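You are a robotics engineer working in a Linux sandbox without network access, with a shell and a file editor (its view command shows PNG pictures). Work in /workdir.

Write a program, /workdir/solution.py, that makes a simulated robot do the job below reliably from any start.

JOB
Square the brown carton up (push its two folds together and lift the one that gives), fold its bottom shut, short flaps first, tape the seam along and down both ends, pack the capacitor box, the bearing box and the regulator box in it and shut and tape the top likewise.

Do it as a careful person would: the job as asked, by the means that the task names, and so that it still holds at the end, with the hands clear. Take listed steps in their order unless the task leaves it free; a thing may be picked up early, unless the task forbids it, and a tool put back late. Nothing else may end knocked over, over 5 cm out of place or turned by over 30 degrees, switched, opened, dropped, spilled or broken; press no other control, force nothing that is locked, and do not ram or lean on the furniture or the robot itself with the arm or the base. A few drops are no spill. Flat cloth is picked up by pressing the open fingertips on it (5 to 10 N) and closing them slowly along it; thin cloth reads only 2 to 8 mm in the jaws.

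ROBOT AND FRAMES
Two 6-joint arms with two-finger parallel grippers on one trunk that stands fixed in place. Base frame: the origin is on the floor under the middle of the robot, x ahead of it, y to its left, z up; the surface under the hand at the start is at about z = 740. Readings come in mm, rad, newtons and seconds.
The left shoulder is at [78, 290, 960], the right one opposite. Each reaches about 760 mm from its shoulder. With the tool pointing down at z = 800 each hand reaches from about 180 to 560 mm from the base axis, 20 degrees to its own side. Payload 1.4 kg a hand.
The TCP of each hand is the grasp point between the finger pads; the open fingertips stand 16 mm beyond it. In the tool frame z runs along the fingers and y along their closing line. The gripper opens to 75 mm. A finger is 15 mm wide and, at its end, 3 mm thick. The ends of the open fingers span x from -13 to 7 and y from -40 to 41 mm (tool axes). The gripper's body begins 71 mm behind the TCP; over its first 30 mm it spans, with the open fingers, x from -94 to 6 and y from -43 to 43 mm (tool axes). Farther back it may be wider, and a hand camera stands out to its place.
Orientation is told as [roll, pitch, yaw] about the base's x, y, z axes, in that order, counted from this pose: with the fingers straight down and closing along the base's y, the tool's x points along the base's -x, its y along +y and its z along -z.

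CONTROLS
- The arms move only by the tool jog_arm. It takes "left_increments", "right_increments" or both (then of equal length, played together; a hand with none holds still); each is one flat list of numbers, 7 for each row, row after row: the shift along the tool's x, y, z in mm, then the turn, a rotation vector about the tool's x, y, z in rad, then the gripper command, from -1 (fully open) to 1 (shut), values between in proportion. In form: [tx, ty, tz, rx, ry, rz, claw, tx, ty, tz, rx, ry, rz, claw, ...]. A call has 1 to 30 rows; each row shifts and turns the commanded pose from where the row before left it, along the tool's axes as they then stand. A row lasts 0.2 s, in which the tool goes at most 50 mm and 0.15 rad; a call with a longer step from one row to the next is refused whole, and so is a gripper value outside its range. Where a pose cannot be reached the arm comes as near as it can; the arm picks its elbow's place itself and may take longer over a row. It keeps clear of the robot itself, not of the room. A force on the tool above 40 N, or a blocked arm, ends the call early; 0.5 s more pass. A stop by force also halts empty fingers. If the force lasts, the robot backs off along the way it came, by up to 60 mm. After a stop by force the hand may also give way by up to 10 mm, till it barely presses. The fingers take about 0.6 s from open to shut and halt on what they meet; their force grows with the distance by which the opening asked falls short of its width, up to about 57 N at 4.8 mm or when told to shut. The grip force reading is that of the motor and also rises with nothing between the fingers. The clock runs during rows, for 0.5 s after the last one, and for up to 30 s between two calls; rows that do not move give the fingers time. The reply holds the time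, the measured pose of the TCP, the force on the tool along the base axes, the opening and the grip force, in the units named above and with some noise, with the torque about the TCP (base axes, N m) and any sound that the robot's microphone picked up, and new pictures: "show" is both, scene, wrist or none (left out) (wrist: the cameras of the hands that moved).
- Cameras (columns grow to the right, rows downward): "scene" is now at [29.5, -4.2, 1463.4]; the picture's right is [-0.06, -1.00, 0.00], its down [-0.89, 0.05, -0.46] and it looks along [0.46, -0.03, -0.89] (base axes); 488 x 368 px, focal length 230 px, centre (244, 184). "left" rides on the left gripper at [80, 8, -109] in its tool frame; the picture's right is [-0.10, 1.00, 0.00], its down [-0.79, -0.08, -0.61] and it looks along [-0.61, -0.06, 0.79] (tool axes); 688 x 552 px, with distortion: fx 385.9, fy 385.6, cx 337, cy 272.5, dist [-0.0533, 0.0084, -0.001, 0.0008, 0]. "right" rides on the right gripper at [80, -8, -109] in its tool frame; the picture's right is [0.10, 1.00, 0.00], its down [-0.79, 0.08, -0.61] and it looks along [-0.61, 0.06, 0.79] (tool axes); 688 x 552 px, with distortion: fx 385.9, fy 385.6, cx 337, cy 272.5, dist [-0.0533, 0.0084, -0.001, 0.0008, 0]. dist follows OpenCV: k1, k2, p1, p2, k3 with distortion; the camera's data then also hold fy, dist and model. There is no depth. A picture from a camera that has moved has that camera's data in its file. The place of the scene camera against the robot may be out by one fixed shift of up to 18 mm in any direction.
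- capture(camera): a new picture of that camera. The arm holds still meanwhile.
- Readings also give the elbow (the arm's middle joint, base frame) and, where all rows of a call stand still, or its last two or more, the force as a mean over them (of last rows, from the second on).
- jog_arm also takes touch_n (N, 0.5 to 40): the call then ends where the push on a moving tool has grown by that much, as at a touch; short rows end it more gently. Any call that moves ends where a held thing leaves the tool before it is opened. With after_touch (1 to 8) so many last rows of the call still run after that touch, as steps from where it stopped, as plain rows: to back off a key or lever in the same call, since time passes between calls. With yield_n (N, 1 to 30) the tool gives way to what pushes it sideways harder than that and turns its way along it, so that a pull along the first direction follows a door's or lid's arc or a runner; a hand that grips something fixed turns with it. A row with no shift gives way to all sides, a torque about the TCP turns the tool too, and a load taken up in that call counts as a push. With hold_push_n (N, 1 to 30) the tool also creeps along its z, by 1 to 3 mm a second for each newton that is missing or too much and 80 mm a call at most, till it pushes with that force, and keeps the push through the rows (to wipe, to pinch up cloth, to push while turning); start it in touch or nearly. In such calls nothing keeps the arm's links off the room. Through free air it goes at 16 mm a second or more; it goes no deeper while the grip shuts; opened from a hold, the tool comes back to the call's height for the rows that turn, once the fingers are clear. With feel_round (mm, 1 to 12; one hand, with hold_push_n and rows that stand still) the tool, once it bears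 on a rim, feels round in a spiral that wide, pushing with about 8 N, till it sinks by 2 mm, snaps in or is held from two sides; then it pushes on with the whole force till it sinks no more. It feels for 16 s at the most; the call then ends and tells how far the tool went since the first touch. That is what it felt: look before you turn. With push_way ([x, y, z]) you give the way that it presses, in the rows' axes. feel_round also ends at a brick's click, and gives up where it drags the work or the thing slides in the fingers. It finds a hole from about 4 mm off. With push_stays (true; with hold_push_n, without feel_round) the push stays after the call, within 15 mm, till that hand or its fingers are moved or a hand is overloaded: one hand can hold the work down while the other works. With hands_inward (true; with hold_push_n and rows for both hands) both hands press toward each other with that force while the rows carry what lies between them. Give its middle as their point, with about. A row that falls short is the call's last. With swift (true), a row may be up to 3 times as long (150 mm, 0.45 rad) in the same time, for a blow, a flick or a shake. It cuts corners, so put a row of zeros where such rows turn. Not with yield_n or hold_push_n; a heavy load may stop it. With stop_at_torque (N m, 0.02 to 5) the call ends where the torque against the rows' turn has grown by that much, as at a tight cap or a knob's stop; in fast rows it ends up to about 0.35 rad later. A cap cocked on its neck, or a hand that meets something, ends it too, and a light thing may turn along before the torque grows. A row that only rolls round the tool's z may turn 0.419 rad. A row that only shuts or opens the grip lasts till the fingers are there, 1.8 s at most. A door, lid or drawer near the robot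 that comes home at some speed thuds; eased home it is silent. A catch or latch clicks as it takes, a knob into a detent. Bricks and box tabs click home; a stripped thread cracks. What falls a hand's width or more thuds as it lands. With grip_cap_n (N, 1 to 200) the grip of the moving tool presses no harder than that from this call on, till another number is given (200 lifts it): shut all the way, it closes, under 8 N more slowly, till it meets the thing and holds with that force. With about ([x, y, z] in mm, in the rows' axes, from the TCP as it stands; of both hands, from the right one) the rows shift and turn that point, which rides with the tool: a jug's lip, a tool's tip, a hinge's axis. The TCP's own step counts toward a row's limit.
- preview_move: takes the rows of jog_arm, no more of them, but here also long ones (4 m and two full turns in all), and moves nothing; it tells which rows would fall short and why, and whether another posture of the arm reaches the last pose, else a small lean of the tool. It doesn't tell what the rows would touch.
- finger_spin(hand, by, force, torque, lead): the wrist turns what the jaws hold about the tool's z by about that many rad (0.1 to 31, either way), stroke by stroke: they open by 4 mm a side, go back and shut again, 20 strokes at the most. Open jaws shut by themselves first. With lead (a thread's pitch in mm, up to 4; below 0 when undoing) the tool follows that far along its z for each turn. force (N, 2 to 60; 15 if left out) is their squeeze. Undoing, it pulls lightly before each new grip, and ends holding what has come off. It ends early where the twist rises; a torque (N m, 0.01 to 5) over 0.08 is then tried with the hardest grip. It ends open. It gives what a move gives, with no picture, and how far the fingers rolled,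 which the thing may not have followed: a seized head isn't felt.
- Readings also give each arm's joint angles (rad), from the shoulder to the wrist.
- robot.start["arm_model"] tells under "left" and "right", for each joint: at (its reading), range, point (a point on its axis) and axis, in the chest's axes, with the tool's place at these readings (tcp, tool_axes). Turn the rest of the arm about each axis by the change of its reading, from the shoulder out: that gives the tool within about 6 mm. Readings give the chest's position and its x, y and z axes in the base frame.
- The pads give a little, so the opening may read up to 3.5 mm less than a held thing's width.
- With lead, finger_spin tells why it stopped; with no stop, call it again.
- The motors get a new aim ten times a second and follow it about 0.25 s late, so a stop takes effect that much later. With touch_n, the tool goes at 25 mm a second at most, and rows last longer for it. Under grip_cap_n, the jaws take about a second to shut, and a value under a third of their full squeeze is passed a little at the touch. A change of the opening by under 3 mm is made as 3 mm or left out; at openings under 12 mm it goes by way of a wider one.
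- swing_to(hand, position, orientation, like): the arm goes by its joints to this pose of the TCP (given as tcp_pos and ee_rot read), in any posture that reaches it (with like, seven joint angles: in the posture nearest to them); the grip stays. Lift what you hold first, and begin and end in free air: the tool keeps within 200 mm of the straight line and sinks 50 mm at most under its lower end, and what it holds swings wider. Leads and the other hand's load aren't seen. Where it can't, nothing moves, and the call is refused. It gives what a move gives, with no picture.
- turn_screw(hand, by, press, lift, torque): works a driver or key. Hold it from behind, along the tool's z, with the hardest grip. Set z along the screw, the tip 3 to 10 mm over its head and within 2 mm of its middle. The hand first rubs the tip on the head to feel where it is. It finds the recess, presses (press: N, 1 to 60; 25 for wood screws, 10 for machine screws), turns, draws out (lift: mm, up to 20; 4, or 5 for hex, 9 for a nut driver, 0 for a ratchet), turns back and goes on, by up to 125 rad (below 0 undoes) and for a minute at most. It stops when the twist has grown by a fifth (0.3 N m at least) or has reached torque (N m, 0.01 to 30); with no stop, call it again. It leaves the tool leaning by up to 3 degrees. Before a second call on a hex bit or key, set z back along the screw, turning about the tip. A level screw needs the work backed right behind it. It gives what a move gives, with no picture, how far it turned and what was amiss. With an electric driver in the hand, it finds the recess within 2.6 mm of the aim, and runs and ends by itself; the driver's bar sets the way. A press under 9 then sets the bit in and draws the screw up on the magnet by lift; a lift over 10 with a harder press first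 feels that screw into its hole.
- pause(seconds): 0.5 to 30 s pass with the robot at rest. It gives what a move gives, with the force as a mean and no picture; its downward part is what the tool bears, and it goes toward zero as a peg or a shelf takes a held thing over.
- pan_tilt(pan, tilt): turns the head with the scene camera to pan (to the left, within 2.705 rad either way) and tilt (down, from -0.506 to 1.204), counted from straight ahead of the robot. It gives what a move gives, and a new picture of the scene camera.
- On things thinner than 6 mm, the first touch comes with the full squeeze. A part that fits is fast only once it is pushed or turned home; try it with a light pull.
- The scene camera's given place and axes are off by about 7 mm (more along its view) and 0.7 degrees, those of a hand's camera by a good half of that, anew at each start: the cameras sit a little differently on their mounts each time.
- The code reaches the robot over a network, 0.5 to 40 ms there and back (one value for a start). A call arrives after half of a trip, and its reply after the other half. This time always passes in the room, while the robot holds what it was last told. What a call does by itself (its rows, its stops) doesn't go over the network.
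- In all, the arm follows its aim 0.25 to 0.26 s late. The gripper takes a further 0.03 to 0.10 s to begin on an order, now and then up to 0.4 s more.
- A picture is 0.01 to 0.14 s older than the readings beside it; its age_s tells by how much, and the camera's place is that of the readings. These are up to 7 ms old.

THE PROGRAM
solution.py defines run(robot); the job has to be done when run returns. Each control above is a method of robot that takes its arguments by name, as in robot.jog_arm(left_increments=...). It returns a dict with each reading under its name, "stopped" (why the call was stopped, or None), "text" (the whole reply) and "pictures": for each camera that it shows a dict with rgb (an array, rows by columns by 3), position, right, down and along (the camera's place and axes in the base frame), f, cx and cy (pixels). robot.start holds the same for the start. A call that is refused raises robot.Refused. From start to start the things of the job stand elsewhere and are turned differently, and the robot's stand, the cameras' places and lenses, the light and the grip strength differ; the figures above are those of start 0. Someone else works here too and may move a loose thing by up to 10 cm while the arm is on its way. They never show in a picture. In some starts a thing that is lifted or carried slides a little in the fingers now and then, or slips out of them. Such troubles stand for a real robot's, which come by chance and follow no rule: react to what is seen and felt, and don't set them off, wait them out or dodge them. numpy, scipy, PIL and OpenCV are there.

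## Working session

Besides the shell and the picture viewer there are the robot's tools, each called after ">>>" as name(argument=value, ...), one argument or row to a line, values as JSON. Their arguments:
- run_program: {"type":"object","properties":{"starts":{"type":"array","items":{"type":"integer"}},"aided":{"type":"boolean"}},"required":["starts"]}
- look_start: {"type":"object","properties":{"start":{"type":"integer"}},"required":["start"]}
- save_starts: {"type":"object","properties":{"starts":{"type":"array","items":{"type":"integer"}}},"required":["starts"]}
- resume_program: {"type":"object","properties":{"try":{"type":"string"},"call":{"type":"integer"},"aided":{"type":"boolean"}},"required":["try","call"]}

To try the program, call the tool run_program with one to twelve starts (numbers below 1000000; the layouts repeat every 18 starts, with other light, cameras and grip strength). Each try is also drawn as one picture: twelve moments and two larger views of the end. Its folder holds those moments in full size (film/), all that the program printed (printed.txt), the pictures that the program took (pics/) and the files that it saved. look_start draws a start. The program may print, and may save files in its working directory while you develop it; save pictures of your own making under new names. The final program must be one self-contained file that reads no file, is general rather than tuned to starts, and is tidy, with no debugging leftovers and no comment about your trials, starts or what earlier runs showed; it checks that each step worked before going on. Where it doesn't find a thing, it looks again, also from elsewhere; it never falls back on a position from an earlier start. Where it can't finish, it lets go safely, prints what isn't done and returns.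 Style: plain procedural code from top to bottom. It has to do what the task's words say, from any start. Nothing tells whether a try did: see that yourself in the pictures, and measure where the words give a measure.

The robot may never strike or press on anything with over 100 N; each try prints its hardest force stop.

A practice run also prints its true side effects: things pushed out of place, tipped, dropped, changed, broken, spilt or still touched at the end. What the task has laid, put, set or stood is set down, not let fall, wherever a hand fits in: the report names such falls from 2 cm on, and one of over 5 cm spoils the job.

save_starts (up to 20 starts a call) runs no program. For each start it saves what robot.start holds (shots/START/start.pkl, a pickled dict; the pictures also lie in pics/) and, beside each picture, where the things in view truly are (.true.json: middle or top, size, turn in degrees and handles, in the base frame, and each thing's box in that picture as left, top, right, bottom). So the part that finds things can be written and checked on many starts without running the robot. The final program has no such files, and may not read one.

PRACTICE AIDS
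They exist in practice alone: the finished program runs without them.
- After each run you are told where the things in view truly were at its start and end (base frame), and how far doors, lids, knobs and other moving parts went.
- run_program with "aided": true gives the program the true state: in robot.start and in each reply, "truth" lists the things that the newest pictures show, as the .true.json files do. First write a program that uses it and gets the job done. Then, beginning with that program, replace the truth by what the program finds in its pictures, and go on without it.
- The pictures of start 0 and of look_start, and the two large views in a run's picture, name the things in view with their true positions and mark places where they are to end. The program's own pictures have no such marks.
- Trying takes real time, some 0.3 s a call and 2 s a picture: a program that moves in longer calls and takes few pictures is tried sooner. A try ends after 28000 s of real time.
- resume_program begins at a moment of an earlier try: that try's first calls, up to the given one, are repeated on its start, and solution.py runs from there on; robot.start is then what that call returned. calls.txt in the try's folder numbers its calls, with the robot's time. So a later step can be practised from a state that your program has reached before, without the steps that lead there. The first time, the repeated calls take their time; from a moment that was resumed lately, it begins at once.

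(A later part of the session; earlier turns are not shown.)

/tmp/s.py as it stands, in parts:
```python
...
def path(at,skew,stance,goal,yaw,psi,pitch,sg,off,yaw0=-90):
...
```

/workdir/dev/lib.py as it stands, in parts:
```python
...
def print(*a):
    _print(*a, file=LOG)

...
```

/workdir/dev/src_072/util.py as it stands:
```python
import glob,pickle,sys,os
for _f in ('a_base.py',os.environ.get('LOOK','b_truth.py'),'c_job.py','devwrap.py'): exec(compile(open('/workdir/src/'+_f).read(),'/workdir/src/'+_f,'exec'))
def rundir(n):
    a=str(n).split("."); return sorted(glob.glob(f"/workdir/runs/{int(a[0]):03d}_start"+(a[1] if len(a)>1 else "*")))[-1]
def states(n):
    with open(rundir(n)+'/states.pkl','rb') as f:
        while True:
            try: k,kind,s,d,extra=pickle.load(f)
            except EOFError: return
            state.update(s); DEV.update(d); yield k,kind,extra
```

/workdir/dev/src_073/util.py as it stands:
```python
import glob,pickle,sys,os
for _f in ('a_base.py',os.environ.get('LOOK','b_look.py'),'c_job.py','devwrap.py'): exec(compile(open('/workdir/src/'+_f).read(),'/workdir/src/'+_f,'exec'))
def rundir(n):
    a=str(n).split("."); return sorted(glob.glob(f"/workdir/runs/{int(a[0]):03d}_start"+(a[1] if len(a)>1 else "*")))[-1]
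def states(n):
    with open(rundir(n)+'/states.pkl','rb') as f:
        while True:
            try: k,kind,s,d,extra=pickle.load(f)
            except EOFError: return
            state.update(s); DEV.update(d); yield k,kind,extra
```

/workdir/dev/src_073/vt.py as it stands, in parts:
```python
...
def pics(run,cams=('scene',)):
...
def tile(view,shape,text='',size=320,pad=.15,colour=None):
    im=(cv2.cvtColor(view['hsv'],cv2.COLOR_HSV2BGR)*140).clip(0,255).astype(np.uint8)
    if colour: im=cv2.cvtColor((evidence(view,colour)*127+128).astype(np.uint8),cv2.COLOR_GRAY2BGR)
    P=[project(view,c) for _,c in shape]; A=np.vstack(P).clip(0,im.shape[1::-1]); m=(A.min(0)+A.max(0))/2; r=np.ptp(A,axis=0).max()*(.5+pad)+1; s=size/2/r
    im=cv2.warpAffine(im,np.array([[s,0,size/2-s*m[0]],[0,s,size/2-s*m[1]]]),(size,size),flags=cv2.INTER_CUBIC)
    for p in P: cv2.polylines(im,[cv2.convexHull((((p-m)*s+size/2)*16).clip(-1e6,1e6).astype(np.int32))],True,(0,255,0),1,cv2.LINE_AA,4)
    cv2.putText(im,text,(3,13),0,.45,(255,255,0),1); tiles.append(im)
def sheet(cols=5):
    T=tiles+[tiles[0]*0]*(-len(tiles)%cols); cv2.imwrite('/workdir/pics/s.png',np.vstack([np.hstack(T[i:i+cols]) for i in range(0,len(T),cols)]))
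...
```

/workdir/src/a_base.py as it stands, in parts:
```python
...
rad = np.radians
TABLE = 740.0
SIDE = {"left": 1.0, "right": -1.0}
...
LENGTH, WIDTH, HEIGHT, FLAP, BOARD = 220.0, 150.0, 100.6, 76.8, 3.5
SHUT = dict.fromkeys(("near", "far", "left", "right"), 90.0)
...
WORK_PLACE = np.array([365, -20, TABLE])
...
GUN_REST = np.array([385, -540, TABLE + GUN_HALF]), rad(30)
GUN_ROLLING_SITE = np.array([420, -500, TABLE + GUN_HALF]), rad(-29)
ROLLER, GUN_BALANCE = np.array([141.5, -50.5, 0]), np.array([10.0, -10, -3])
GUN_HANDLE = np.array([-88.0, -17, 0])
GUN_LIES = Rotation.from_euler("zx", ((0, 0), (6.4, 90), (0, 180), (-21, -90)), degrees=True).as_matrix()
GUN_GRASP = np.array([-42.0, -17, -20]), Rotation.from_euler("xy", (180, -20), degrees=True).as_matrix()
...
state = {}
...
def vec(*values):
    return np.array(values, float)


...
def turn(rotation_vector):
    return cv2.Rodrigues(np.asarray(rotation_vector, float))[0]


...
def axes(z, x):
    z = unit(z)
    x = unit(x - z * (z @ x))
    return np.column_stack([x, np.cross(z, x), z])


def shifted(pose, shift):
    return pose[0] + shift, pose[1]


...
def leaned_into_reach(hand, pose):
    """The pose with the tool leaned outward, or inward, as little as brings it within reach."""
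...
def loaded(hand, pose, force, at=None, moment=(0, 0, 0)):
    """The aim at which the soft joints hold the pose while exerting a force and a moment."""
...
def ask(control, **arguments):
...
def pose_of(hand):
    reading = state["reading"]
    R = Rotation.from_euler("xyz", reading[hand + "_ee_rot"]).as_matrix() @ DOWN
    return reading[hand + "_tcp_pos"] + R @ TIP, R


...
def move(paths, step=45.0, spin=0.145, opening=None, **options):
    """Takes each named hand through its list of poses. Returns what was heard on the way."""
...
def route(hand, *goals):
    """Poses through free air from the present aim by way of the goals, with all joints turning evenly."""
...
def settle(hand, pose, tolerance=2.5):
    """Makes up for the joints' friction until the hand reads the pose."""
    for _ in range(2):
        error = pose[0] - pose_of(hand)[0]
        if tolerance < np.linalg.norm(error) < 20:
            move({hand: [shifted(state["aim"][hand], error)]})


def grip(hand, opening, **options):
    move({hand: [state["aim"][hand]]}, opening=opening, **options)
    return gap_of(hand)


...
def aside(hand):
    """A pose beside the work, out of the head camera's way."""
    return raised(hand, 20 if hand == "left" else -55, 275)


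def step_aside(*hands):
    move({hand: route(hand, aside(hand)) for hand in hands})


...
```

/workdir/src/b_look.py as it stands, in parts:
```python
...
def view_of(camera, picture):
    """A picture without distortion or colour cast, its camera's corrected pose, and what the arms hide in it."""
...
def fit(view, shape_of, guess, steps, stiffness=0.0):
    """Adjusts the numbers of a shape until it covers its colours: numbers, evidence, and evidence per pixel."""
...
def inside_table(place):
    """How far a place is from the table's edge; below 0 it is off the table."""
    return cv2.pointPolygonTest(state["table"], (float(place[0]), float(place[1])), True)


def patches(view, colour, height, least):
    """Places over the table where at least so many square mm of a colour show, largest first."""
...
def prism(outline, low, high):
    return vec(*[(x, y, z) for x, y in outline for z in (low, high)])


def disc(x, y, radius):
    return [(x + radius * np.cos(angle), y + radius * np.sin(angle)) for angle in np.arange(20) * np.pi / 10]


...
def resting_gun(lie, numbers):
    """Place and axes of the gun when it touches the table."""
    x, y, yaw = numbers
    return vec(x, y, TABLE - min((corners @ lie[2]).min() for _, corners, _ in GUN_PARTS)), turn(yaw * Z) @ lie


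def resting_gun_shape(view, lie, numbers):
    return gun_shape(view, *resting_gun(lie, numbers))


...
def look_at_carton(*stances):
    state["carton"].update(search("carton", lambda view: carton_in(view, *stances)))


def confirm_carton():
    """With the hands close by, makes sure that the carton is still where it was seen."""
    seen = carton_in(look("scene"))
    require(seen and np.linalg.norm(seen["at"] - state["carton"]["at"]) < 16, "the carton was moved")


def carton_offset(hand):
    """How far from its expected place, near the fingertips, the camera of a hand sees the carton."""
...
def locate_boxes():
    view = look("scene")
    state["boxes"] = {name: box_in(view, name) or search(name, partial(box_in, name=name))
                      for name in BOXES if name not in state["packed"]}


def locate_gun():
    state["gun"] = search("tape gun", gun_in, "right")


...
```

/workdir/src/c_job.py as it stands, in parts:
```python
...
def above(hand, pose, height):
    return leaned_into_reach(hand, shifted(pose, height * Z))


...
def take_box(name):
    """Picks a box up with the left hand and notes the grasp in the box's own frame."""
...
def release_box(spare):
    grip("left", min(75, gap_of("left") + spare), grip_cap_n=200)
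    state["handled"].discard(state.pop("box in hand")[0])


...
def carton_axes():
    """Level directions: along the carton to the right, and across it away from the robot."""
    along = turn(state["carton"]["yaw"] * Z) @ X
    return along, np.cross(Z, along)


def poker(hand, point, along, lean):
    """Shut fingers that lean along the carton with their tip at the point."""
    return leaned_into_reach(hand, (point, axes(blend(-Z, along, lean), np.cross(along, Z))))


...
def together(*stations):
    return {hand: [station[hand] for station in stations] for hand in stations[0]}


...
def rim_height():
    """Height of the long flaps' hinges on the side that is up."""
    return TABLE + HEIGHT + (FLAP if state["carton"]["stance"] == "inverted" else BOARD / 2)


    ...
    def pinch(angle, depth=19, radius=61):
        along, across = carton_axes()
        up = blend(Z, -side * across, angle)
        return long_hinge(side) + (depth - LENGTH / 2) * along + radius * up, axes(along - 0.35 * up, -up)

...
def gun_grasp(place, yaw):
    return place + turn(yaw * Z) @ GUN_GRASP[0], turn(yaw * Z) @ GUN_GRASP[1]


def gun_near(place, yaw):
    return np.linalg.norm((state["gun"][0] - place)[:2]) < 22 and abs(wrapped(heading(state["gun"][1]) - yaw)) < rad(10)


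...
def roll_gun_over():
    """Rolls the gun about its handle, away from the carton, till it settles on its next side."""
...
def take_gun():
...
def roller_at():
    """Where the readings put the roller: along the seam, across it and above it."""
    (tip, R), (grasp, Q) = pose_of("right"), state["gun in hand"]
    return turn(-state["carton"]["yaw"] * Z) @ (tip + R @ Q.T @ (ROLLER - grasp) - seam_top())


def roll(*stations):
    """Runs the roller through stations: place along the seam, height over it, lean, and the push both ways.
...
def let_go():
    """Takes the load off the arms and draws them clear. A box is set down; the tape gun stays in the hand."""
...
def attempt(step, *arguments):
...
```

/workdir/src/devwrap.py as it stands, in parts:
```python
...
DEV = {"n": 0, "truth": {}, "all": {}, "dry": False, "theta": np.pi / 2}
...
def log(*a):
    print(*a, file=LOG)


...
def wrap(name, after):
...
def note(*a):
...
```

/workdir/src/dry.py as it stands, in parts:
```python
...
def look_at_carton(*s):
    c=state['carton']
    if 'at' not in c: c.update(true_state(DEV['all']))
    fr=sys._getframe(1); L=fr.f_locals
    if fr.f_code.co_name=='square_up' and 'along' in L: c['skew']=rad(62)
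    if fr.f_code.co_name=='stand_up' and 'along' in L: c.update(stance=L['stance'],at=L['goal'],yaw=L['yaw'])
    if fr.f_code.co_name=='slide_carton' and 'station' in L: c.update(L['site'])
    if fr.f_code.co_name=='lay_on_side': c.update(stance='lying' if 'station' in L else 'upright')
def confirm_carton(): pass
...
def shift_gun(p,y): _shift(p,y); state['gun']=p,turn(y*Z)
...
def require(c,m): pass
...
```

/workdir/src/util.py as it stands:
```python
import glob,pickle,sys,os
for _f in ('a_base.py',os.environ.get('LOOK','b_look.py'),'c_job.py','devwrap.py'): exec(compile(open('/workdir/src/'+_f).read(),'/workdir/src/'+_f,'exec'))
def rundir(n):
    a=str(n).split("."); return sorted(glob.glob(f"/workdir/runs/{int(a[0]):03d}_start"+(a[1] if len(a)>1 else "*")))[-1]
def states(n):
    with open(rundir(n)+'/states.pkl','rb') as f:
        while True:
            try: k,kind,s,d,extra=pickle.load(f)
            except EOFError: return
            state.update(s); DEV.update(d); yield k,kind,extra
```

```bash
cd /workdir/src; ./sub b_look.py <<'E'
resting_gun(lie, numbers) if share > 0.4
===>
resting_gun(lie, numbers) if share > 0.25
E
./sub c_job.py <<'E'
def slide_carton(site):
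...
def carton_near(site, limit):
===>
def lead_carton(path, step):
    """Takes the carton between two fingertips on its end walls and leads their midpoint along (place, direction)s."""
    def station(middle, yaw, force, spare=0, rise=0):
        along = turn(yaw * Z) @ X
        return {hand: loaded(hand, poker(hand, middle - side * (LENGTH / 2 + BOARD + spare) * along + rise * Z, along, side * 38),
                             side * force * along) for hand, side in SIDE.items()}

    first, last = path[0], path[-1]
    move({hand: route(hand, station(*first, 0, 45, 90)[hand], station(*first, 0, 25)[hand]) for hand in SIDE}, opening=0)
    confirm_carton()
    move(together(station(*first, 0), station(*first, 8)), step=10)
    move(together(*(station(*numbers, 8) for numbers in path), station(*last, 0), station(*last, 0, 25)), step=step, spin=0.1)
    move({hand: route(hand, station(*last, 0, 45, 90)[hand], aside(hand)) for hand in SIDE})


def slide_carton(site):
    look_at_carton()
    at, yaw = state["carton"]["at"], state["carton"]["yaw"]
    lead_carton([(at + way * (site["at"] - at) + (rim_height() - TABLE - 35) * Z, yaw + way * (site["yaw"] - yaw))
                 for way in np.linspace(0, 1, 5)], 20)
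    look_at_carton()
    require(carton_near(site, 25), "the carton did not come along")


def carton_near(site, limit):
=====
    move({pusher: route(pusher, shifted(push(-60), 40 * out + 10 * Z)) + [push(-55)]}, opening=45)
===>
    # A long flap that is held leaning inward bars the short one.
    def hold(outward, force):
        R = turn(rad(outward) * along)
        return loaded(holder, (pinch[0] + 48 * (R @ Z - Z), R @ pinch[1]), force)

    move({pusher: route(pusher, shifted(push(-60), 40 * out + 10 * Z)) + [push(-55)]}, opening=45)
=====
    angle, force, radial, stalls = -5.0, 1.5, 0.0, 0
===>
    angle, force, radial, stalls, outward = -5.0, 1.5, 0.0, 0, 1
=====
              holder: [loaded(holder, pinch, 0.8 * press * (1, 1, 0) - 4 * Z)]}, step=12)
===>
              holder: [hold(outward, 0.8 * press * (1, 1, 0) - 4 * Z)]}, step=12)
=====
    note("folded", pusher, round(angle))
===>
        outward = min(outward + 4 * (stalls and angle < 35), 13)
    note("folded", pusher, round(angle), outward)
=====
holder: [loaded(holder, pinch, -2 * Z)]}, step=25)
===>
holder: [hold(outward, -2 * Z)]}, step=25)
=====
    """Rolls the gun about its handle, away from the carton, till it settles on its next side."""
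===>
    """Rolls the gun about its handle, away from the carton, onto its edge."""
=====
def bring_gun(site):
...
    raise RuntimeError("the tape gun does not come
===>
def tip_gun():
    """Nudges the gun off its edge with a fingertip on its roll: right side up, where there is room for that."""
    place, G = state["gun"]
    hub = place + G @ GUN_HUB

    def room(way):
        return min(inside_table(hub + 90 * way), np.linalg.norm(hub + 90 * way - state["carton"]["at"]) - 150, 20)

    way, R = max((-G[:, 2], G[:, 2]), key=room), axes(-Z, (60, -300, 0) - hub)
    over, beside, through, clear = (leaned_into_reach("right", (hub + reach * way + height * Z, R))
                                    for reach, height in ((-70, 150), (-60, 38), (30, 45), (0, 150)))
    move({"right": route("right", over) + [beside]}, opening=0)
    move({"right": [through, clear]}, step=15)
    step_aside("right")


def bring_gun(site):
    """Gets the gun to lie right side up at a site."""
    for _ in range(9):
        locate_gun()
        facing = round(state["gun"][1][2, 2])
        goal = site if facing > 0 else GUN_ROLLING_SITE
        if not facing:
            tip_gun()
        elif not gun_near(*goal):
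            shift_gun(*goal)
        elif facing < 0:
            roll_gun_over()
        else:
            return
    raise RuntimeError("the tape gun does not come
=====
        move({"left": [loaded("left", (spot + height * Z, R), -force * Z)]}, step=12, opening=opening)
===>
        move({"left": [loaded("left", (spot + height * Z, R), force * (0.15 * along - Z))]}, step=12, opening=opening)
=====
    heard = roll((135, -55, -10, 0, 0), (120, -55, -10, -5, 0))
...
    state["carton"]["flaps"].update(SHUT)
===>
    heard = roll((135, -55, -10, 0, 0), (120, -55, -10, -3.5, 0))

    # The picture leaves open how far along the line of sight the roller is; the wall tells.
    level = 12 - 0.7 * feel_far_wall()
    heard += roll((121, level - 65, -10, -4, 0), (121, level - 35, -10, -4, 0))
    feel_far_wall()
    heard += roll((121, level - 17, -5, -3.5, 0), (123, level - 5, -3, -3, 0), (118, level + 8, -2, -1, 0),
                  (104, level + 12, -2, -0.5, 0))
    require("rip" in heard, "the tape did not take")
    if roller_at()[0] > 108:
        heard += roll((102, level + 12, -2, 0, 0))
    heard += roll((102, level, -2, 0, 5), (70, level, -1, -1, 6))
    require(roller_at()[0] < 95, "the roller caught on the carton's edge")
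    heard += roll((50, level, 0, -1, 7), (35, level, 0, -1, 10))
    state["carton"]["flaps"].update(SHUT)
=====
def start_tape():
===>
def feel_far_wall():
    """Corrects the carton's place by the roller that bears on its far end wall. Returns by how much."""
    error = roller_at()[0] - 121
    require(abs(error) < 30, "the far end wall was missed")
    state["carton"]["at"] = state["carton"]["at"] + error * carton_axes()[0]
    return error


def start_tape():
=====
loaded("left", hold, -13 * Z)]}, step=15)
===>
loaded("left", hold, -13 * Z - 2 * along)]}, step=15)
=====
    for place in np.arange(-78, -145, -8):
        heard += roll((place, level, 54, 0, 4))
        if roller_at()[2] < level - 8:
            break
...
    return heard
===>
    for place in np.arange(-78, -165, -8):
        heard += roll((place, level, 54, 0, 4))
        if roller_at()[2] < level - 8:
            break
    wall = roller_at()[0] + 3
    require(-160 < wall < -95, "the near end wall was missed")
    heard += roll((wall - 2, level - 16, 57, 0, 0), (wall - 2, level - 29, 60, 0, 0))
    for depth, push in ((29, 3), (35, 5), (48, 5), (62, 5)):
        heard += roll((roller_at()[0] + 2, level - depth, 60, push, 0))
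    return heard
=====
lean, 5, 0)) for lean in (44
===>
lean, 4, 0)) for lean in (44
=====
    if carton["stance"] == "lying":
        return

    def station(angle, force, spare=0.0, lift=0.0):
...
    require(carton["stance"] == "lying", 
===>
    if carton["stance"] != "lying":
        lead_carton([(carton["at"] + reach * carton_axes()[1] + height * Z, carton["yaw"])
                     for reach, height in ((-35, 111), (-35, 180), (-5, 180), (5, 120))], 10)
        note("turned")
        look_at_carton("upright", "lying")
    require(carton["stance"] == "lying", 
=====
def in_carton(aside, height):
...
    release_box(9)
===>
def in_carton(aside, height):
    """The left hand upright in the open carton, with its fingers closing across it."""
    along, across = carton_axes()
    tip = state["carton"]["at"] + 5 * along + aside * across + (2 * BOARD + height) * Z
    return leaned_into_reach("left", (tip, axes(-Z, -along)))


def lower_box(aside, level):
    """Lowers the box in the hand, and tells whether it got down to the carton's floor."""
    move({"left": [in_carton(aside, level + 45)]}, step=20)
    settle("left", in_carton(aside, level + 45))
    move({"left": [shifted(state["aim"]["left"], -47 * Z)]}, step=9)
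    note("down", pose_of("left")[0] - in_carton(aside, level)[0])
    return pose_of("left")[0][2] < in_carton(aside, level + 16)[0][2]


def pack_box(name, side):
    """Sets a box down on the carton's floor: toward the far (side 1) or the near (-1) wall, or between the others."""
    locate_boxes()
    look_at_carton()
    take_box(name)
    level = state["box in hand"][2][2]
    over = in_carton(0, level + 200)
    move({"left": route("left", above("left", shifted(over, -175 * carton_axes()[0]), 5), over)})
    confirm_carton()
    move({"left": [in_carton(0, level + 165)]})
    state["carton"]["at"] = state["carton"]["at"] + carton_offset("left") * (1, 1, 0)
    move({"left": [in_carton(0, level + 130), in_carton(8 * side, level + 90)]}, step=20)
    require(any(lower_box(aside, level) for aside in ([15 * side, 22 * side] if side else [3, 10, -4, 16, -10])),
            f"the {name} finds no room in the carton")
    release_box(9)
E
./sub a_base.py <<'E'
GUN_HANDLE = np.array([-88.0, -17, 0])
===>
GUN_HANDLE, GUN_HUB = np.array([-88.0, -17, 0]), np.array([33, 7.5, 0])
E
sed -i "s/c.update(stance='lying' if 'station' in L else 'upright')/c.update(stance='lying' if c['stance']=='upright' else 'upright')/; s/=='slide_carton' and 'station' in L/=='slide_carton' and 'at' in L/" dry.py; ./mk
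cat > /tmp/drop.py <<'E'
def gun_truth():
    t=DEV['all']['red tape gun']; return [t['centre'],t['yaw'],t['tilt'],'' if 'red tape gun' in DEV['truth'] else 'old']
for _n in ('tip_gun','shift_gun','roll_gun_over'):
    wrap(_n,lambda r,*a,_n=_n: log('   ',DEV['n'],_n,*gun_truth()))
def drops():
    rng=np.random.default_rng(int(abs(DEV['all']['red tape gun']['centre'][0])))
    state['carton'].update(at=WORK_PLACE)
    for i in range(N_DROPS):
        attempt(bring_gun,GUN_REST)
        global gun_rising
        full=gun_rising; k=rng.integers(3,13)
        gun_rising=lambda pose: full(pose)[:k]
        take_gun(); gun_rising=full
        grip('right',40); ask('pause',seconds=1); grip('right',0); let_go()
        log(DEV['n'],'dropped at',k,*gun_truth())
    attempt(return_gun)
STEPS=[STEPS[0],('drops',drops)]; N_DROPS=8
E
EXTRA=/tmp/drop.py NODRY=1 ./mk
```

```text
clear the work place/lyi {'leaf': (7, 4, 'left')}
square the carton up/lyi {'table': (-13, 30, 'left')}
stand the carton bottom up/lyi {'pole': (-2, 33, 'right')}
fold the near long flap of the bottom/inv {'pole': (35, 107, 'left')}
tape the bottom/inv {'pole': (-18, 146, 'right'), 'arms': (7, 135, '(22, 82)')}
slide the carton back after the bottom/inv {'reach': (2, 186, 'right[ 0.   0.7  1.4  1.5  0.9 -0.7]')}
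stand the carton upright/lyi {'pole': (15, 193, 'right')}
fold the near long flap of the top/upr {'pole': (34, 315, 'left')}
tape the top/upr {'reach': (-4, 370, 'right[ 0.7 -0.5  3.1 -0.8  1.8 -0.4]'), 'pole': (-18, 350, 'right'), 'arms': (7, 339, '(22, 82)')}
slide the carton back after the top/upr {'pole': (17, 387, 'left')}
dry end 396 calls 665 s 
```

>>> run_program(
  starts=[41,36],
  aided=true,
)

```text
start 41: the program ran to its end; ended at 204 s after 182 calls; force stops 0; side effects: none; picture: runs/077_start41/film.png
truly, at the start (base frame, mm): brown carton middle [459.0, -12.0, 742.0], turned -102.0 degrees; capacitor box middle [323.0, 314.0, 758.0], turned -18.0 degrees; brown carton inside top [415.0, -3.0, 818.0], turned -102.0 degrees; bearing box middle [310.0, 151.0, 754.0], turned 96.0 degrees; regulator box middle [514.0, 247.0, 762.0], turned 131.0 degrees; brown carton back bottom flap middle [342.0, -141.0, 751.0], turned to 0.0 degrees (shut 90.0, open 0.0); brown carton front bottom flap middle [372.0, 5.0, 742.0], turned to 0.0 degrees (shut 90.0, open 0.0); brown carton left bottom flap middle [383.0, 39.0, 748.0], turned to 0.0 degrees (shut 90.0, open 0.0); brown carton back wall middle [429.0, -159.0, 751.0], turned to 178.0 degrees (shut 90.0, open 0.0); brown carton left wall middle [466.0, 22.0, 748.0], turned to 2.0 degrees (shut 90.0, open 0.0); brown carton back top flap middle [516.0, -177.0, 751.0], turned to 0.0 degrees (shut 90.0, open 0.0); brown carton front top flap middle [546.0, -30.0, 742.0], turned to 0.0 degrees (shut 90.0, open 0.0); brown carton left top flap middle [549.0, 5.0, 748.0], turned to 0.0 degrees (shut 90.0, open 0.0)
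truly, at the end (base frame, mm): brown carton middle [460.0, -10.0, 742.0], turned -102.0 degrees; capacitor box middle [323.0, 314.0, 758.0], turned -18.0 degrees; brown carton inside top [417.0, -1.0, 818.0], turned -102.0 degrees; bearing box middle [310.0, 151.0, 754.0], turned 96.0 degrees; regulator box middle [514.0, 247.0, 762.0], turned 131.0 degrees; red tape gun middle [264.0, -458.0, 767.0], turned 75.0 degrees; brown carton left bottom flap middle [385.0, 42.0, 748.0], turned to 0.0 degrees (shut 90.0, open 0.0)
truly, parts that move: brown carton back bottom flap turns from 90 (shut) to 0 (open) degrees: 0 at the start, 0 to 0 on the way, 0 at the end; brown carton front bottom flap turns from 90 (shut) to 0 (open) degrees: 0 at the start, 0 to 0 on the way, 0 at the end; brown carton left bottom flap turns from 90 (shut) to 0 (open) degrees: 0 at the start, 0 to 0 on the way, 0 at the end; brown carton back wall turns from 90 (shut) to 0 (open) degrees: 178 at the start, 178 to 178 on the way, 178 at the end; brown carton left wall turns from 90 (shut) to 0 (open) degrees: 2 at the start, 2 to 2 on the way, 2 at the end; brown carton back top flap turns from 90 (shut) to 0 (open) degrees: 0 at the start, 0 to 0 on the way, 0 at the end; brown carton front top flap turns from 90 (shut) to 0 (open) degrees: 0 at the start, 0 to 0 on the way, 0 at the end; brown carton left top flap turns from 90 (shut) to 0 (open) degrees: 0 at the start, 0 to 0 on the way, 0 at the end

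start 36: the program ran to its end; ended at 320 s after 251 calls; force stops 0; side effects: pk gun on the floor; picture: runs/077_start36/film.png
truly, at the start (base frame, mm): brown carton middle [332.0, -89.0, 742.0], turned -85.0 degrees; capacitor box middle [369.0, 84.0, 758.0], turned -72.0 degrees; brown carton inside top [288.0, -93.0, 818.0], turned -85.0 degrees; bearing box middle [536.0, 183.0, 754.0], turned 44.0 degrees; regulator box middle [416.0, 187.0, 762.0], turned 102.0 degrees; brown carton back wall middle [346.0, -238.0, 751.0], turned to 178.0 degrees (shut 90.0, open 0.0); brown carton back top flap middle [434.0, -230.0, 751.0], turned to 0.0 degrees (shut 90.0, open 0.0); brown carton back bottom flap middle [257.0, -246.0, 751.0], turned to 0.0 degrees (shut 90.0, open 0.0); brown carton left wall middle [329.0, -54.0, 748.0], turned to 2.0 degrees (shut 90.0, open 0.0); brown carton front top flap middle [421.0, -81.0, 742.0], turned to 0.0 degrees (shut 90.0, open 0.0); brown carton front bottom flap middle [244.0, -97.0, 742.0], turned to 0.0 degrees (shut 90.0, open 0.0); brown carton left top flap middle [414.0, -46.0, 748.0], turned to 0.0 degrees (shut 90.0, open 0.0); brown carton left bottom flap middle [245.0, -62.0, 748.0], turned to 0.0 degrees (shut 90.0, open 0.0); red tape gun middle [426.0, -434.0, 769.0], turned 14.0 degrees; carton leaflet middle [723.0, -225.0, 873.0], turned -96.0 degrees
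truly, at the end (base frame, mm): capacitor box middle [369.0, 84.0, 758.0], turned -72.0 degrees; brown carton inside top [287.0, -93.0, 818.0], turned -84.0 degrees; bearing box middle [536.0, 183.0, 754.0], turned 44.0 degrees; regulator box middle [416.0, 187.0, 762.0], turned 102.0 degrees; brown carton back bottom flap middle [258.0, -246.0, 751.0], turned to 0.0 degrees (shut 90.0, open 0.0); brown carton back wall middle [346.0, -238.0, 751.0], turned to 178.0 degrees (shut 90.0, open 0.0); brown carton back top flap middle [435.0, -229.0, 751.0], turned to 0.4 degrees (shut 90.0, open 0.0)
truly, parts that move: brown carton back wall turns from 90 (shut) to 0 (open) degrees: 178 at the start, 178 to 178 on the way, 178 at the end; brown carton back top flap turns from 90 (shut) to 0 (open) degrees: 0 at the start, 0 to 0.4 on the way, 0.4 at the end; brown carton back bottom flap turns from 90 (shut) to 0 (open) degrees: 0 at the start, 0 to 0 on the way, 0 at the end; brown carton left wall turns from 90 (shut) to 0 (open) degrees: 2 at the start, 2 to 2 on the way, 2 at the end; brown carton front top flap turns from 90 (shut) to 0 (open) degrees: 0 at the start, 0 to 0 on the way, 0 at the end; brown carton front bottom flap turns from 90 (shut) to 0 (open) degrees: 0 at the start, 0 to 0 on the way, -0 at the end; brown carton left top flap turns from 90 (shut) to 0 (open) degrees: 0 at the start, 0 to 0 on the way, 0 at the end; brown carton left bottom flap turns from 90 (shut) to 0 (open) degrees: 0 at the start, 0 to 0 on the way, 0 at the end
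```

```bash
cd /workdir/src; ../l | cut -c1-150 | sed 's/\.0//g; s/|.*//'
```

```text
#### 077_start36
 0 == find the things t=0 real=0 
 13 == drops t=14 real=13 
 22 shift_gun [380, -549, 769] 28 0 
 29 gun held [10 10 -0]
41 dropped at 3 [418, -580, 769] 34 0 
 50 shift_gun [401, -567, 769] 25 0 
 59 shift_gun [393, -563, 769] 26 0 
 66 gun held [10 10 -0]
77 dropped at 8 [499, -532, 896] 8 104 
 v gun 78 unseen
 v gun 80 f474 [-8 46 -109 -20] [0.4 -0.9 0 ] [187, -500, 899] 115 62
 ## 81 ["right hand out of reach, approached as far as the arm can: row 7 (row 7: the arm would meet the robot's body; short by 34 mm and 0 rad)"]
 81 !! a move was stopped (out of reach) 
 v gun 88 unseen
 v gun 90 f474 [89 -180 -10 156] [0 0 -1] [117, -457, 779] 140 73
 ## 91 ["right hand out of reach, approached as far as the arm can: row 3 (row 3: the arm would meet the robot's body; short by 40 mm and 0.105 rad)
 91 !! a move was stopped (out of reach) 
 v gun 98 unseen
 v gun 100 unseen
 v gun 102 unseen
 v gun 104 unseen
 v gun 106 unseen
 v gun 108 unseen
 v gun 110 unseen
 v gun 112 unseen
 113 !! the tape gun is not to be seen 
 113 !! the tape gun is not to be seen 
 v gun 121 unseen
 v gun 123 unseen
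 v gun 125 unseen
 v gun 127 unseen
 v gun 129 unseen
 v gun 131 unseen
 v gun 133 unseen
 v gun 135 unseen
 136 !! the tape gun is not to be seen 
 v gun 144 unseen
 v gun 146 unseen
 v gun 148 unseen
 v gun 150 unseen
 v gun 152 unseen
 v gun 154 unseen
 v gun 156 unseen
 v gun 158 unseen
 159 !! the tape gun is not to be seen 
 v gun 167 unseen
 v gun 169 unseen
 v gun 171 unseen
 v gun 173 unseen
 v gun 175 unseen
 v gun 177 unseen
 v gun 179 unseen
 v gun 181 unseen
 182 !! the tape gun is not to be seen 
 182 !! the tape gun is not to be seen 
 v gun 190 unseen
 v gun 192 unseen
 v gun 194 unseen
 v gun 196 unseen
 v gun 198 unseen
 v gun 200 unseen
 v gun 202 unseen
 v gun 204 unseen
 205 !! the tape gun is not to be seen 
 v gun 213 unseen
 v gun 215 unseen
 v gun 217 unseen
 v gun 219 unseen
 v gun 221 unseen
 v gun 223 unseen
 v gun 225 unseen
 v gun 227 unseen
 228 !! the tape gun is not to be seen 
 v gun 236 unseen
 v gun 238 unseen
 v gun 240 unseen
 v gun 242 unseen
 v gun 244 unseen
 v gun 246 unseen
 v gun 248 unseen
 v gun 250 unseen
 251 !! the tape gun is not to be seen 
 251 !! the tape gun is not to be seen 
search:562 < locate_gun:626 < bring_gun:1097 < attempt:1458 < drops:1670 < attempt:1458 RuntimeError('the tape gun is not to be seen')
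 251 failed 
#### 077_start41
 0 == find the things t=0 real=0 
 13 == drops t=15 real=13 
 22 shift_gun [397, -532, 769] 29 0 
 30 gun held [-11 -8 2]
43 dropped at 10 [422, -389, 827] 121 90 
 v gun 44 f452 [10 -18 -41 5] [0.1 1 0 ] [422, -389, 827] 121 90
 47 tip_gun [288, -456, 767] 79 176 
 v gun 48 unseen
 v gun 50 unseen
 v gun 52 f452 [-81 -220 2 -178] [0 0 -1] [287, -456, 767] 79 176
 v gun 54 f386 [-15 -11 1 2] [0 0 -1] [284, -455, 768] 79 174
 54 !! the tape gun was moved 
 v gun 64 unseen
 v gun 66 unseen
 v gun 68 f452 [-82 -221 2 -177] [0 0 -1] [280, -456, 767] 78 176
 70 !! the tape gun was moved 
 v gun 80 unseen
 v gun 82 unseen
 v gun 84 f452 [-85 -228 2 -177] [0 0 -1] [274, -456, 767] 78 174
 v gun 86 f386 [-18 -22 2 2] [0 0 -1] [275, -457, 767] 77 176
 86 !! the tape gun was moved 
 86 !! the tape gun was moved 
 v gun 96 unseen
 v gun 98 unseen
 v gun 100 f452 [-93 -223 2 -179] [0 0 -1] [269, -458, 767] 77 176
 v gun 102 f386 [-17 -12 2 2] [0 0 -1] [268, -458, 767] 76 176
 102 !! the tape gun was moved 
 v gun 112 unseen
 v gun 114 unseen
 v gun 116 f452 [-100 -212 2 180] [0 0 -1] [266, -458, 767] 75 176
 118 !! the tape gun was moved 
 v gun 128 unseen
 v gun 130 unseen
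 v gun 132 f452 [-98 -216 2 -179] [0 0 -1] [264, -458, 767] 75 175
 134 !! the tape gun was moved 
 134 !! the tape gun was moved 
 v gun 144 unseen
 v gun 146 unseen
 v gun 148 f452 [-100 -214 2 180] [0 0 -1] [264, -458, 767] 75 175
 150 !! the tape gun was moved 
 v gun 160 unseen
 v gun 162 unseen
 v gun 164 f452 [-100 -216 2 -180] [0 0 -1] [264, -458, 767] 75 175
 v gun 166 f386 [-17 -12 2 2] [0 0 -1] [264, -458, 767] 75 175
 166 !! the tape gun was moved 
 v gun 176 unseen
 v gun 178 unseen
 v gun 180 f452 [-100 -214 2 -180] [0 0 -1] [264, -458, 767] 75 175
 182 !! the tape gun was moved 
 182 !! the tape gun was moved 
require:297 < gun_offset:634 < lead_gun:1041 < shift_gun:1064 < g:1571 < bring_gun:1103 < attempt:1458 < drops:1670 < attempt:1458 RuntimeError('the t
 182 failed 
```

```bash
cd /workdir/src; cat > /tmp/a.py <<'E'
exec(open('/workdir/src/vt.py').read())
for k,c,p in pics('77.41',('scene',)):
    if k in (44,48,52):
        view=view_of(c,p); t=DEV['all']['red tape gun']; print(t); tile(view,[(None,vec(*t['centre'])+prism(disc(0,0,170),0,1))],str(k),size=400,pad=.2)
sheet(3)
for k,kind,e in states('77.41'):
    if k==31: break
for a in gun_rising(gun_grasp(*GUN_REST)):
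    G=a[1]@GUN_GRASP[1].T; o=a[0]-G@GUN_GRASP[0]; print(o.round(),(o+G@ROLLER).round(),(o+G@(-153,-17,0)).round(),G[2].round(2))
E
python3 /tmp/a.py
```

```text
{'name': 'red tape gun', 'centre': [422.0, -389.0, 827.0], 'size': [307.0, 125.0, 58.0], 'yaw': 121.0, 'tilt': 90, 'foot_top_z': [671.0, 983.0], 'handles': [[447.0, -431.0, 908.0]]}
{'name': 'red tape gun', 'centre': [288.0, -456.0, 767.0], 'size': [307.0, 125.0, 58.0], 'yaw': 79.0, 'tilt': 176, 'foot_top_z': [728.0, 807.0], 'handles': [[253.0, -544.0, 761.0]]}
{'name': 'red tape gun', 'centre': [287.0, -456.0, 767.0], 'size': [307.0, 125.0, 58.0], 'yaw': 79.0, 'tilt': 176, 'foot_top_z': [727.0, 807.0], 'handles': [[252.0, -544.0, 761.0]]}
[ 399. -541.  844.] [ 546. -514.  858.] [ 275. -632.  831.] [ 0.1 -0.   1. ]
[ 402. -525.  860.] [ 536. -462.  887.] [ 305. -643.  846.] [ 0.1 -0.2  1. ]
[ 403. -512.  871.] [ 515. -417.  903.] [ 336. -651.  867.] [ 0.1 -0.4  0.9]
[ 403. -503.  878.] [ 487. -382.  904.] [ 367. -653.  893.] [-0.  -0.6  0.8]
[ 403. -500.  883.] [ 457. -360.  893.] [ 396. -648.  923.] [-0.2 -0.7  0.7]
[ 406. -501.  887.] [ 431. -354.  872.] [ 421. -638.  956.] [-0.4 -0.8  0.5]
[ 414. -507.  892.] [ 414. -363.  847.] [ 441. -621.  991.] [-0.6 -0.7  0.4]
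[ 425. -516.  910.] [ 410. -387.  834.] [ 455. -599. 1036.] [-0.8 -0.6  0.2]
[ 442. -525.  933.] [ 420. -421.  827.] [ 463. -573. 1078.] [-0.9 -0.4  0.1]
[ 461. -534.  954.] [ 444. -462.  823.] [ 464. -544. 1107.] [-1.  -0.2  0. ]
[ 483. -539.  962.] [ 480. -502.  816.] [ 460. -513. 1112.] [-1.   0.1 -0.1]
```

View /workdir/pics/s.png

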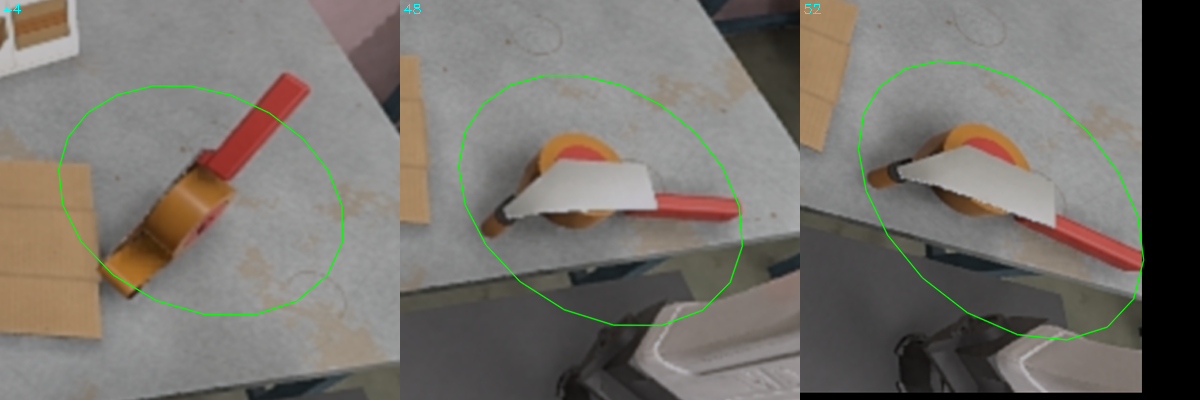

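```bash
cd /workdir/src; sed -i 's/(0, 180), (-21, -90))/(0, 180), (-21, -90), (49, -90))/' a_base.py; cat > /tmp/a.py <<'E'
exec(open('/workdir/src/vt.py').read())
for k,c,p in pics('77.41',('scene','right')):
    if k in (44,48,54):
        view=view_of(c,p); t=DEV['all']['red tape gun']; lie=GUN_LIES[4 if k==44 else 2]
        n,tot,share=fit(view,partial(resting_gun_shape,view,lie),vec(*t['centre'][:2],rad(t['yaw'])),(8,8,.1)); print(k,n,tot,share,patches(view,'red',775,900),patches(view,'red',775,300))
        sh=resting_gun_shape(view,lie,n); tile(view,sh,str(k),size=400); tile(view,sh,str(k),size=400,colour='tape')
sheet(3)
E
python3 /tmp/a.py
```

```text
44 [ 421.  -397.1    2.1] 4435.492919921875 0.8132550274884259 [array([ 538.1, -536.5,  775. ])] [array([ 538.1, -536.5,  775. ]), array([ 401.9, -412.2,  775. ])]
48 [ 283.6 -465.1    1.4] 756.2991790771484 0.20045035226004465 [array([ 239.1, -554.3,  775. ])] [array([ 239.1, -554.3,  775. ]), array([ 330.2, -450.7,  775. ])]
54 [ 269.  -468.6    1.4] 8232.0009765625 0.7568264205720787 [array([ 236.6, -558.7,  775. ])] [array([ 236.6, -558.7,  775. ])]
```

```bash
cd /workdir/src; ls -la; wc -l *.py; cat mk; cat ../l
```

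```text
total 128
drwxr-xr-x 2 agent agent  4096 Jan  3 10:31 .
drwxr-xr-x 9 agent agent  4096 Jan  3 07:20 ..
-rw-r--r-- 1 agent agent 12184 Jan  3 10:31 a_base.py
-rw-r--r-- 1 agent agent 17729 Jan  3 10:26 b_look.py
-rw-r--r-- 1 agent agent 38335 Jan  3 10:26 c_job.py
-rw-r--r-- 1 agent agent  8096 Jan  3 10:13 devwrap.py
-rw-r--r-- 1 agent agent  5096 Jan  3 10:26 dry.py
-rwxr-xr-x 1 agent agent   789 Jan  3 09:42 fl
-rwxr-xr-x 1 agent agent   360 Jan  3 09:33 mk
-rwxr-xr-x 1 agent agent   399 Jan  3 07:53 rel
-rwxr-xr-x 1 agent agent   155 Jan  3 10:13 rl
-rwxr-xr-x 1 agent agent   502 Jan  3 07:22 sub
-rwxr-xr-x 1 agent agent   484 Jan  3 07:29 tr
-rw-r--r-- 1 agent agent   553 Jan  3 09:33 util.py
-rw-r--r-- 1 agent agent  2548 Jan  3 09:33 vt.py
  297 a_base.py
  352 b_look.py
  823 c_job.py
  189 devwrap.py
   78 dry.py
   10 util.py
   39 vt.py
 1788 total
#!/bin/bash
# ./mk [count] [run call] ; LOOK=b_look.py for vision
cd /workdir/src
R=None; n=${2/./_start}; [[ $n == *start* ]] || n="${n}_*"; [ -n "$2" ] && R="('$(basename $(ls -d ../runs/$n | tail -1))',$3)"
(cat a_base.py ${LOOK:-b_look.py} c_job.py devwrap.py $EXTRA; echo "RESUME=$R; COUNT=${1:-99}") > ../solution.py
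[ -z "$NODRY" ] && python3 dry.py $V
#!/bin/bash
# l [run[_startK]] : prints logs
n=${1:-$(ls /workdir/runs | tail -1 | cut -c1-3)}; n=${n/./_start}; [[ $n == *start* ]] || n="${n}_*"
for d in /workdir/runs/$n; do echo "#### $(basename $d)"; sed -E 's/([0-9])\.([] ])/\1\2/g; s/ +/ /g; s/\[ /[/g' $d/log.txt; done
```

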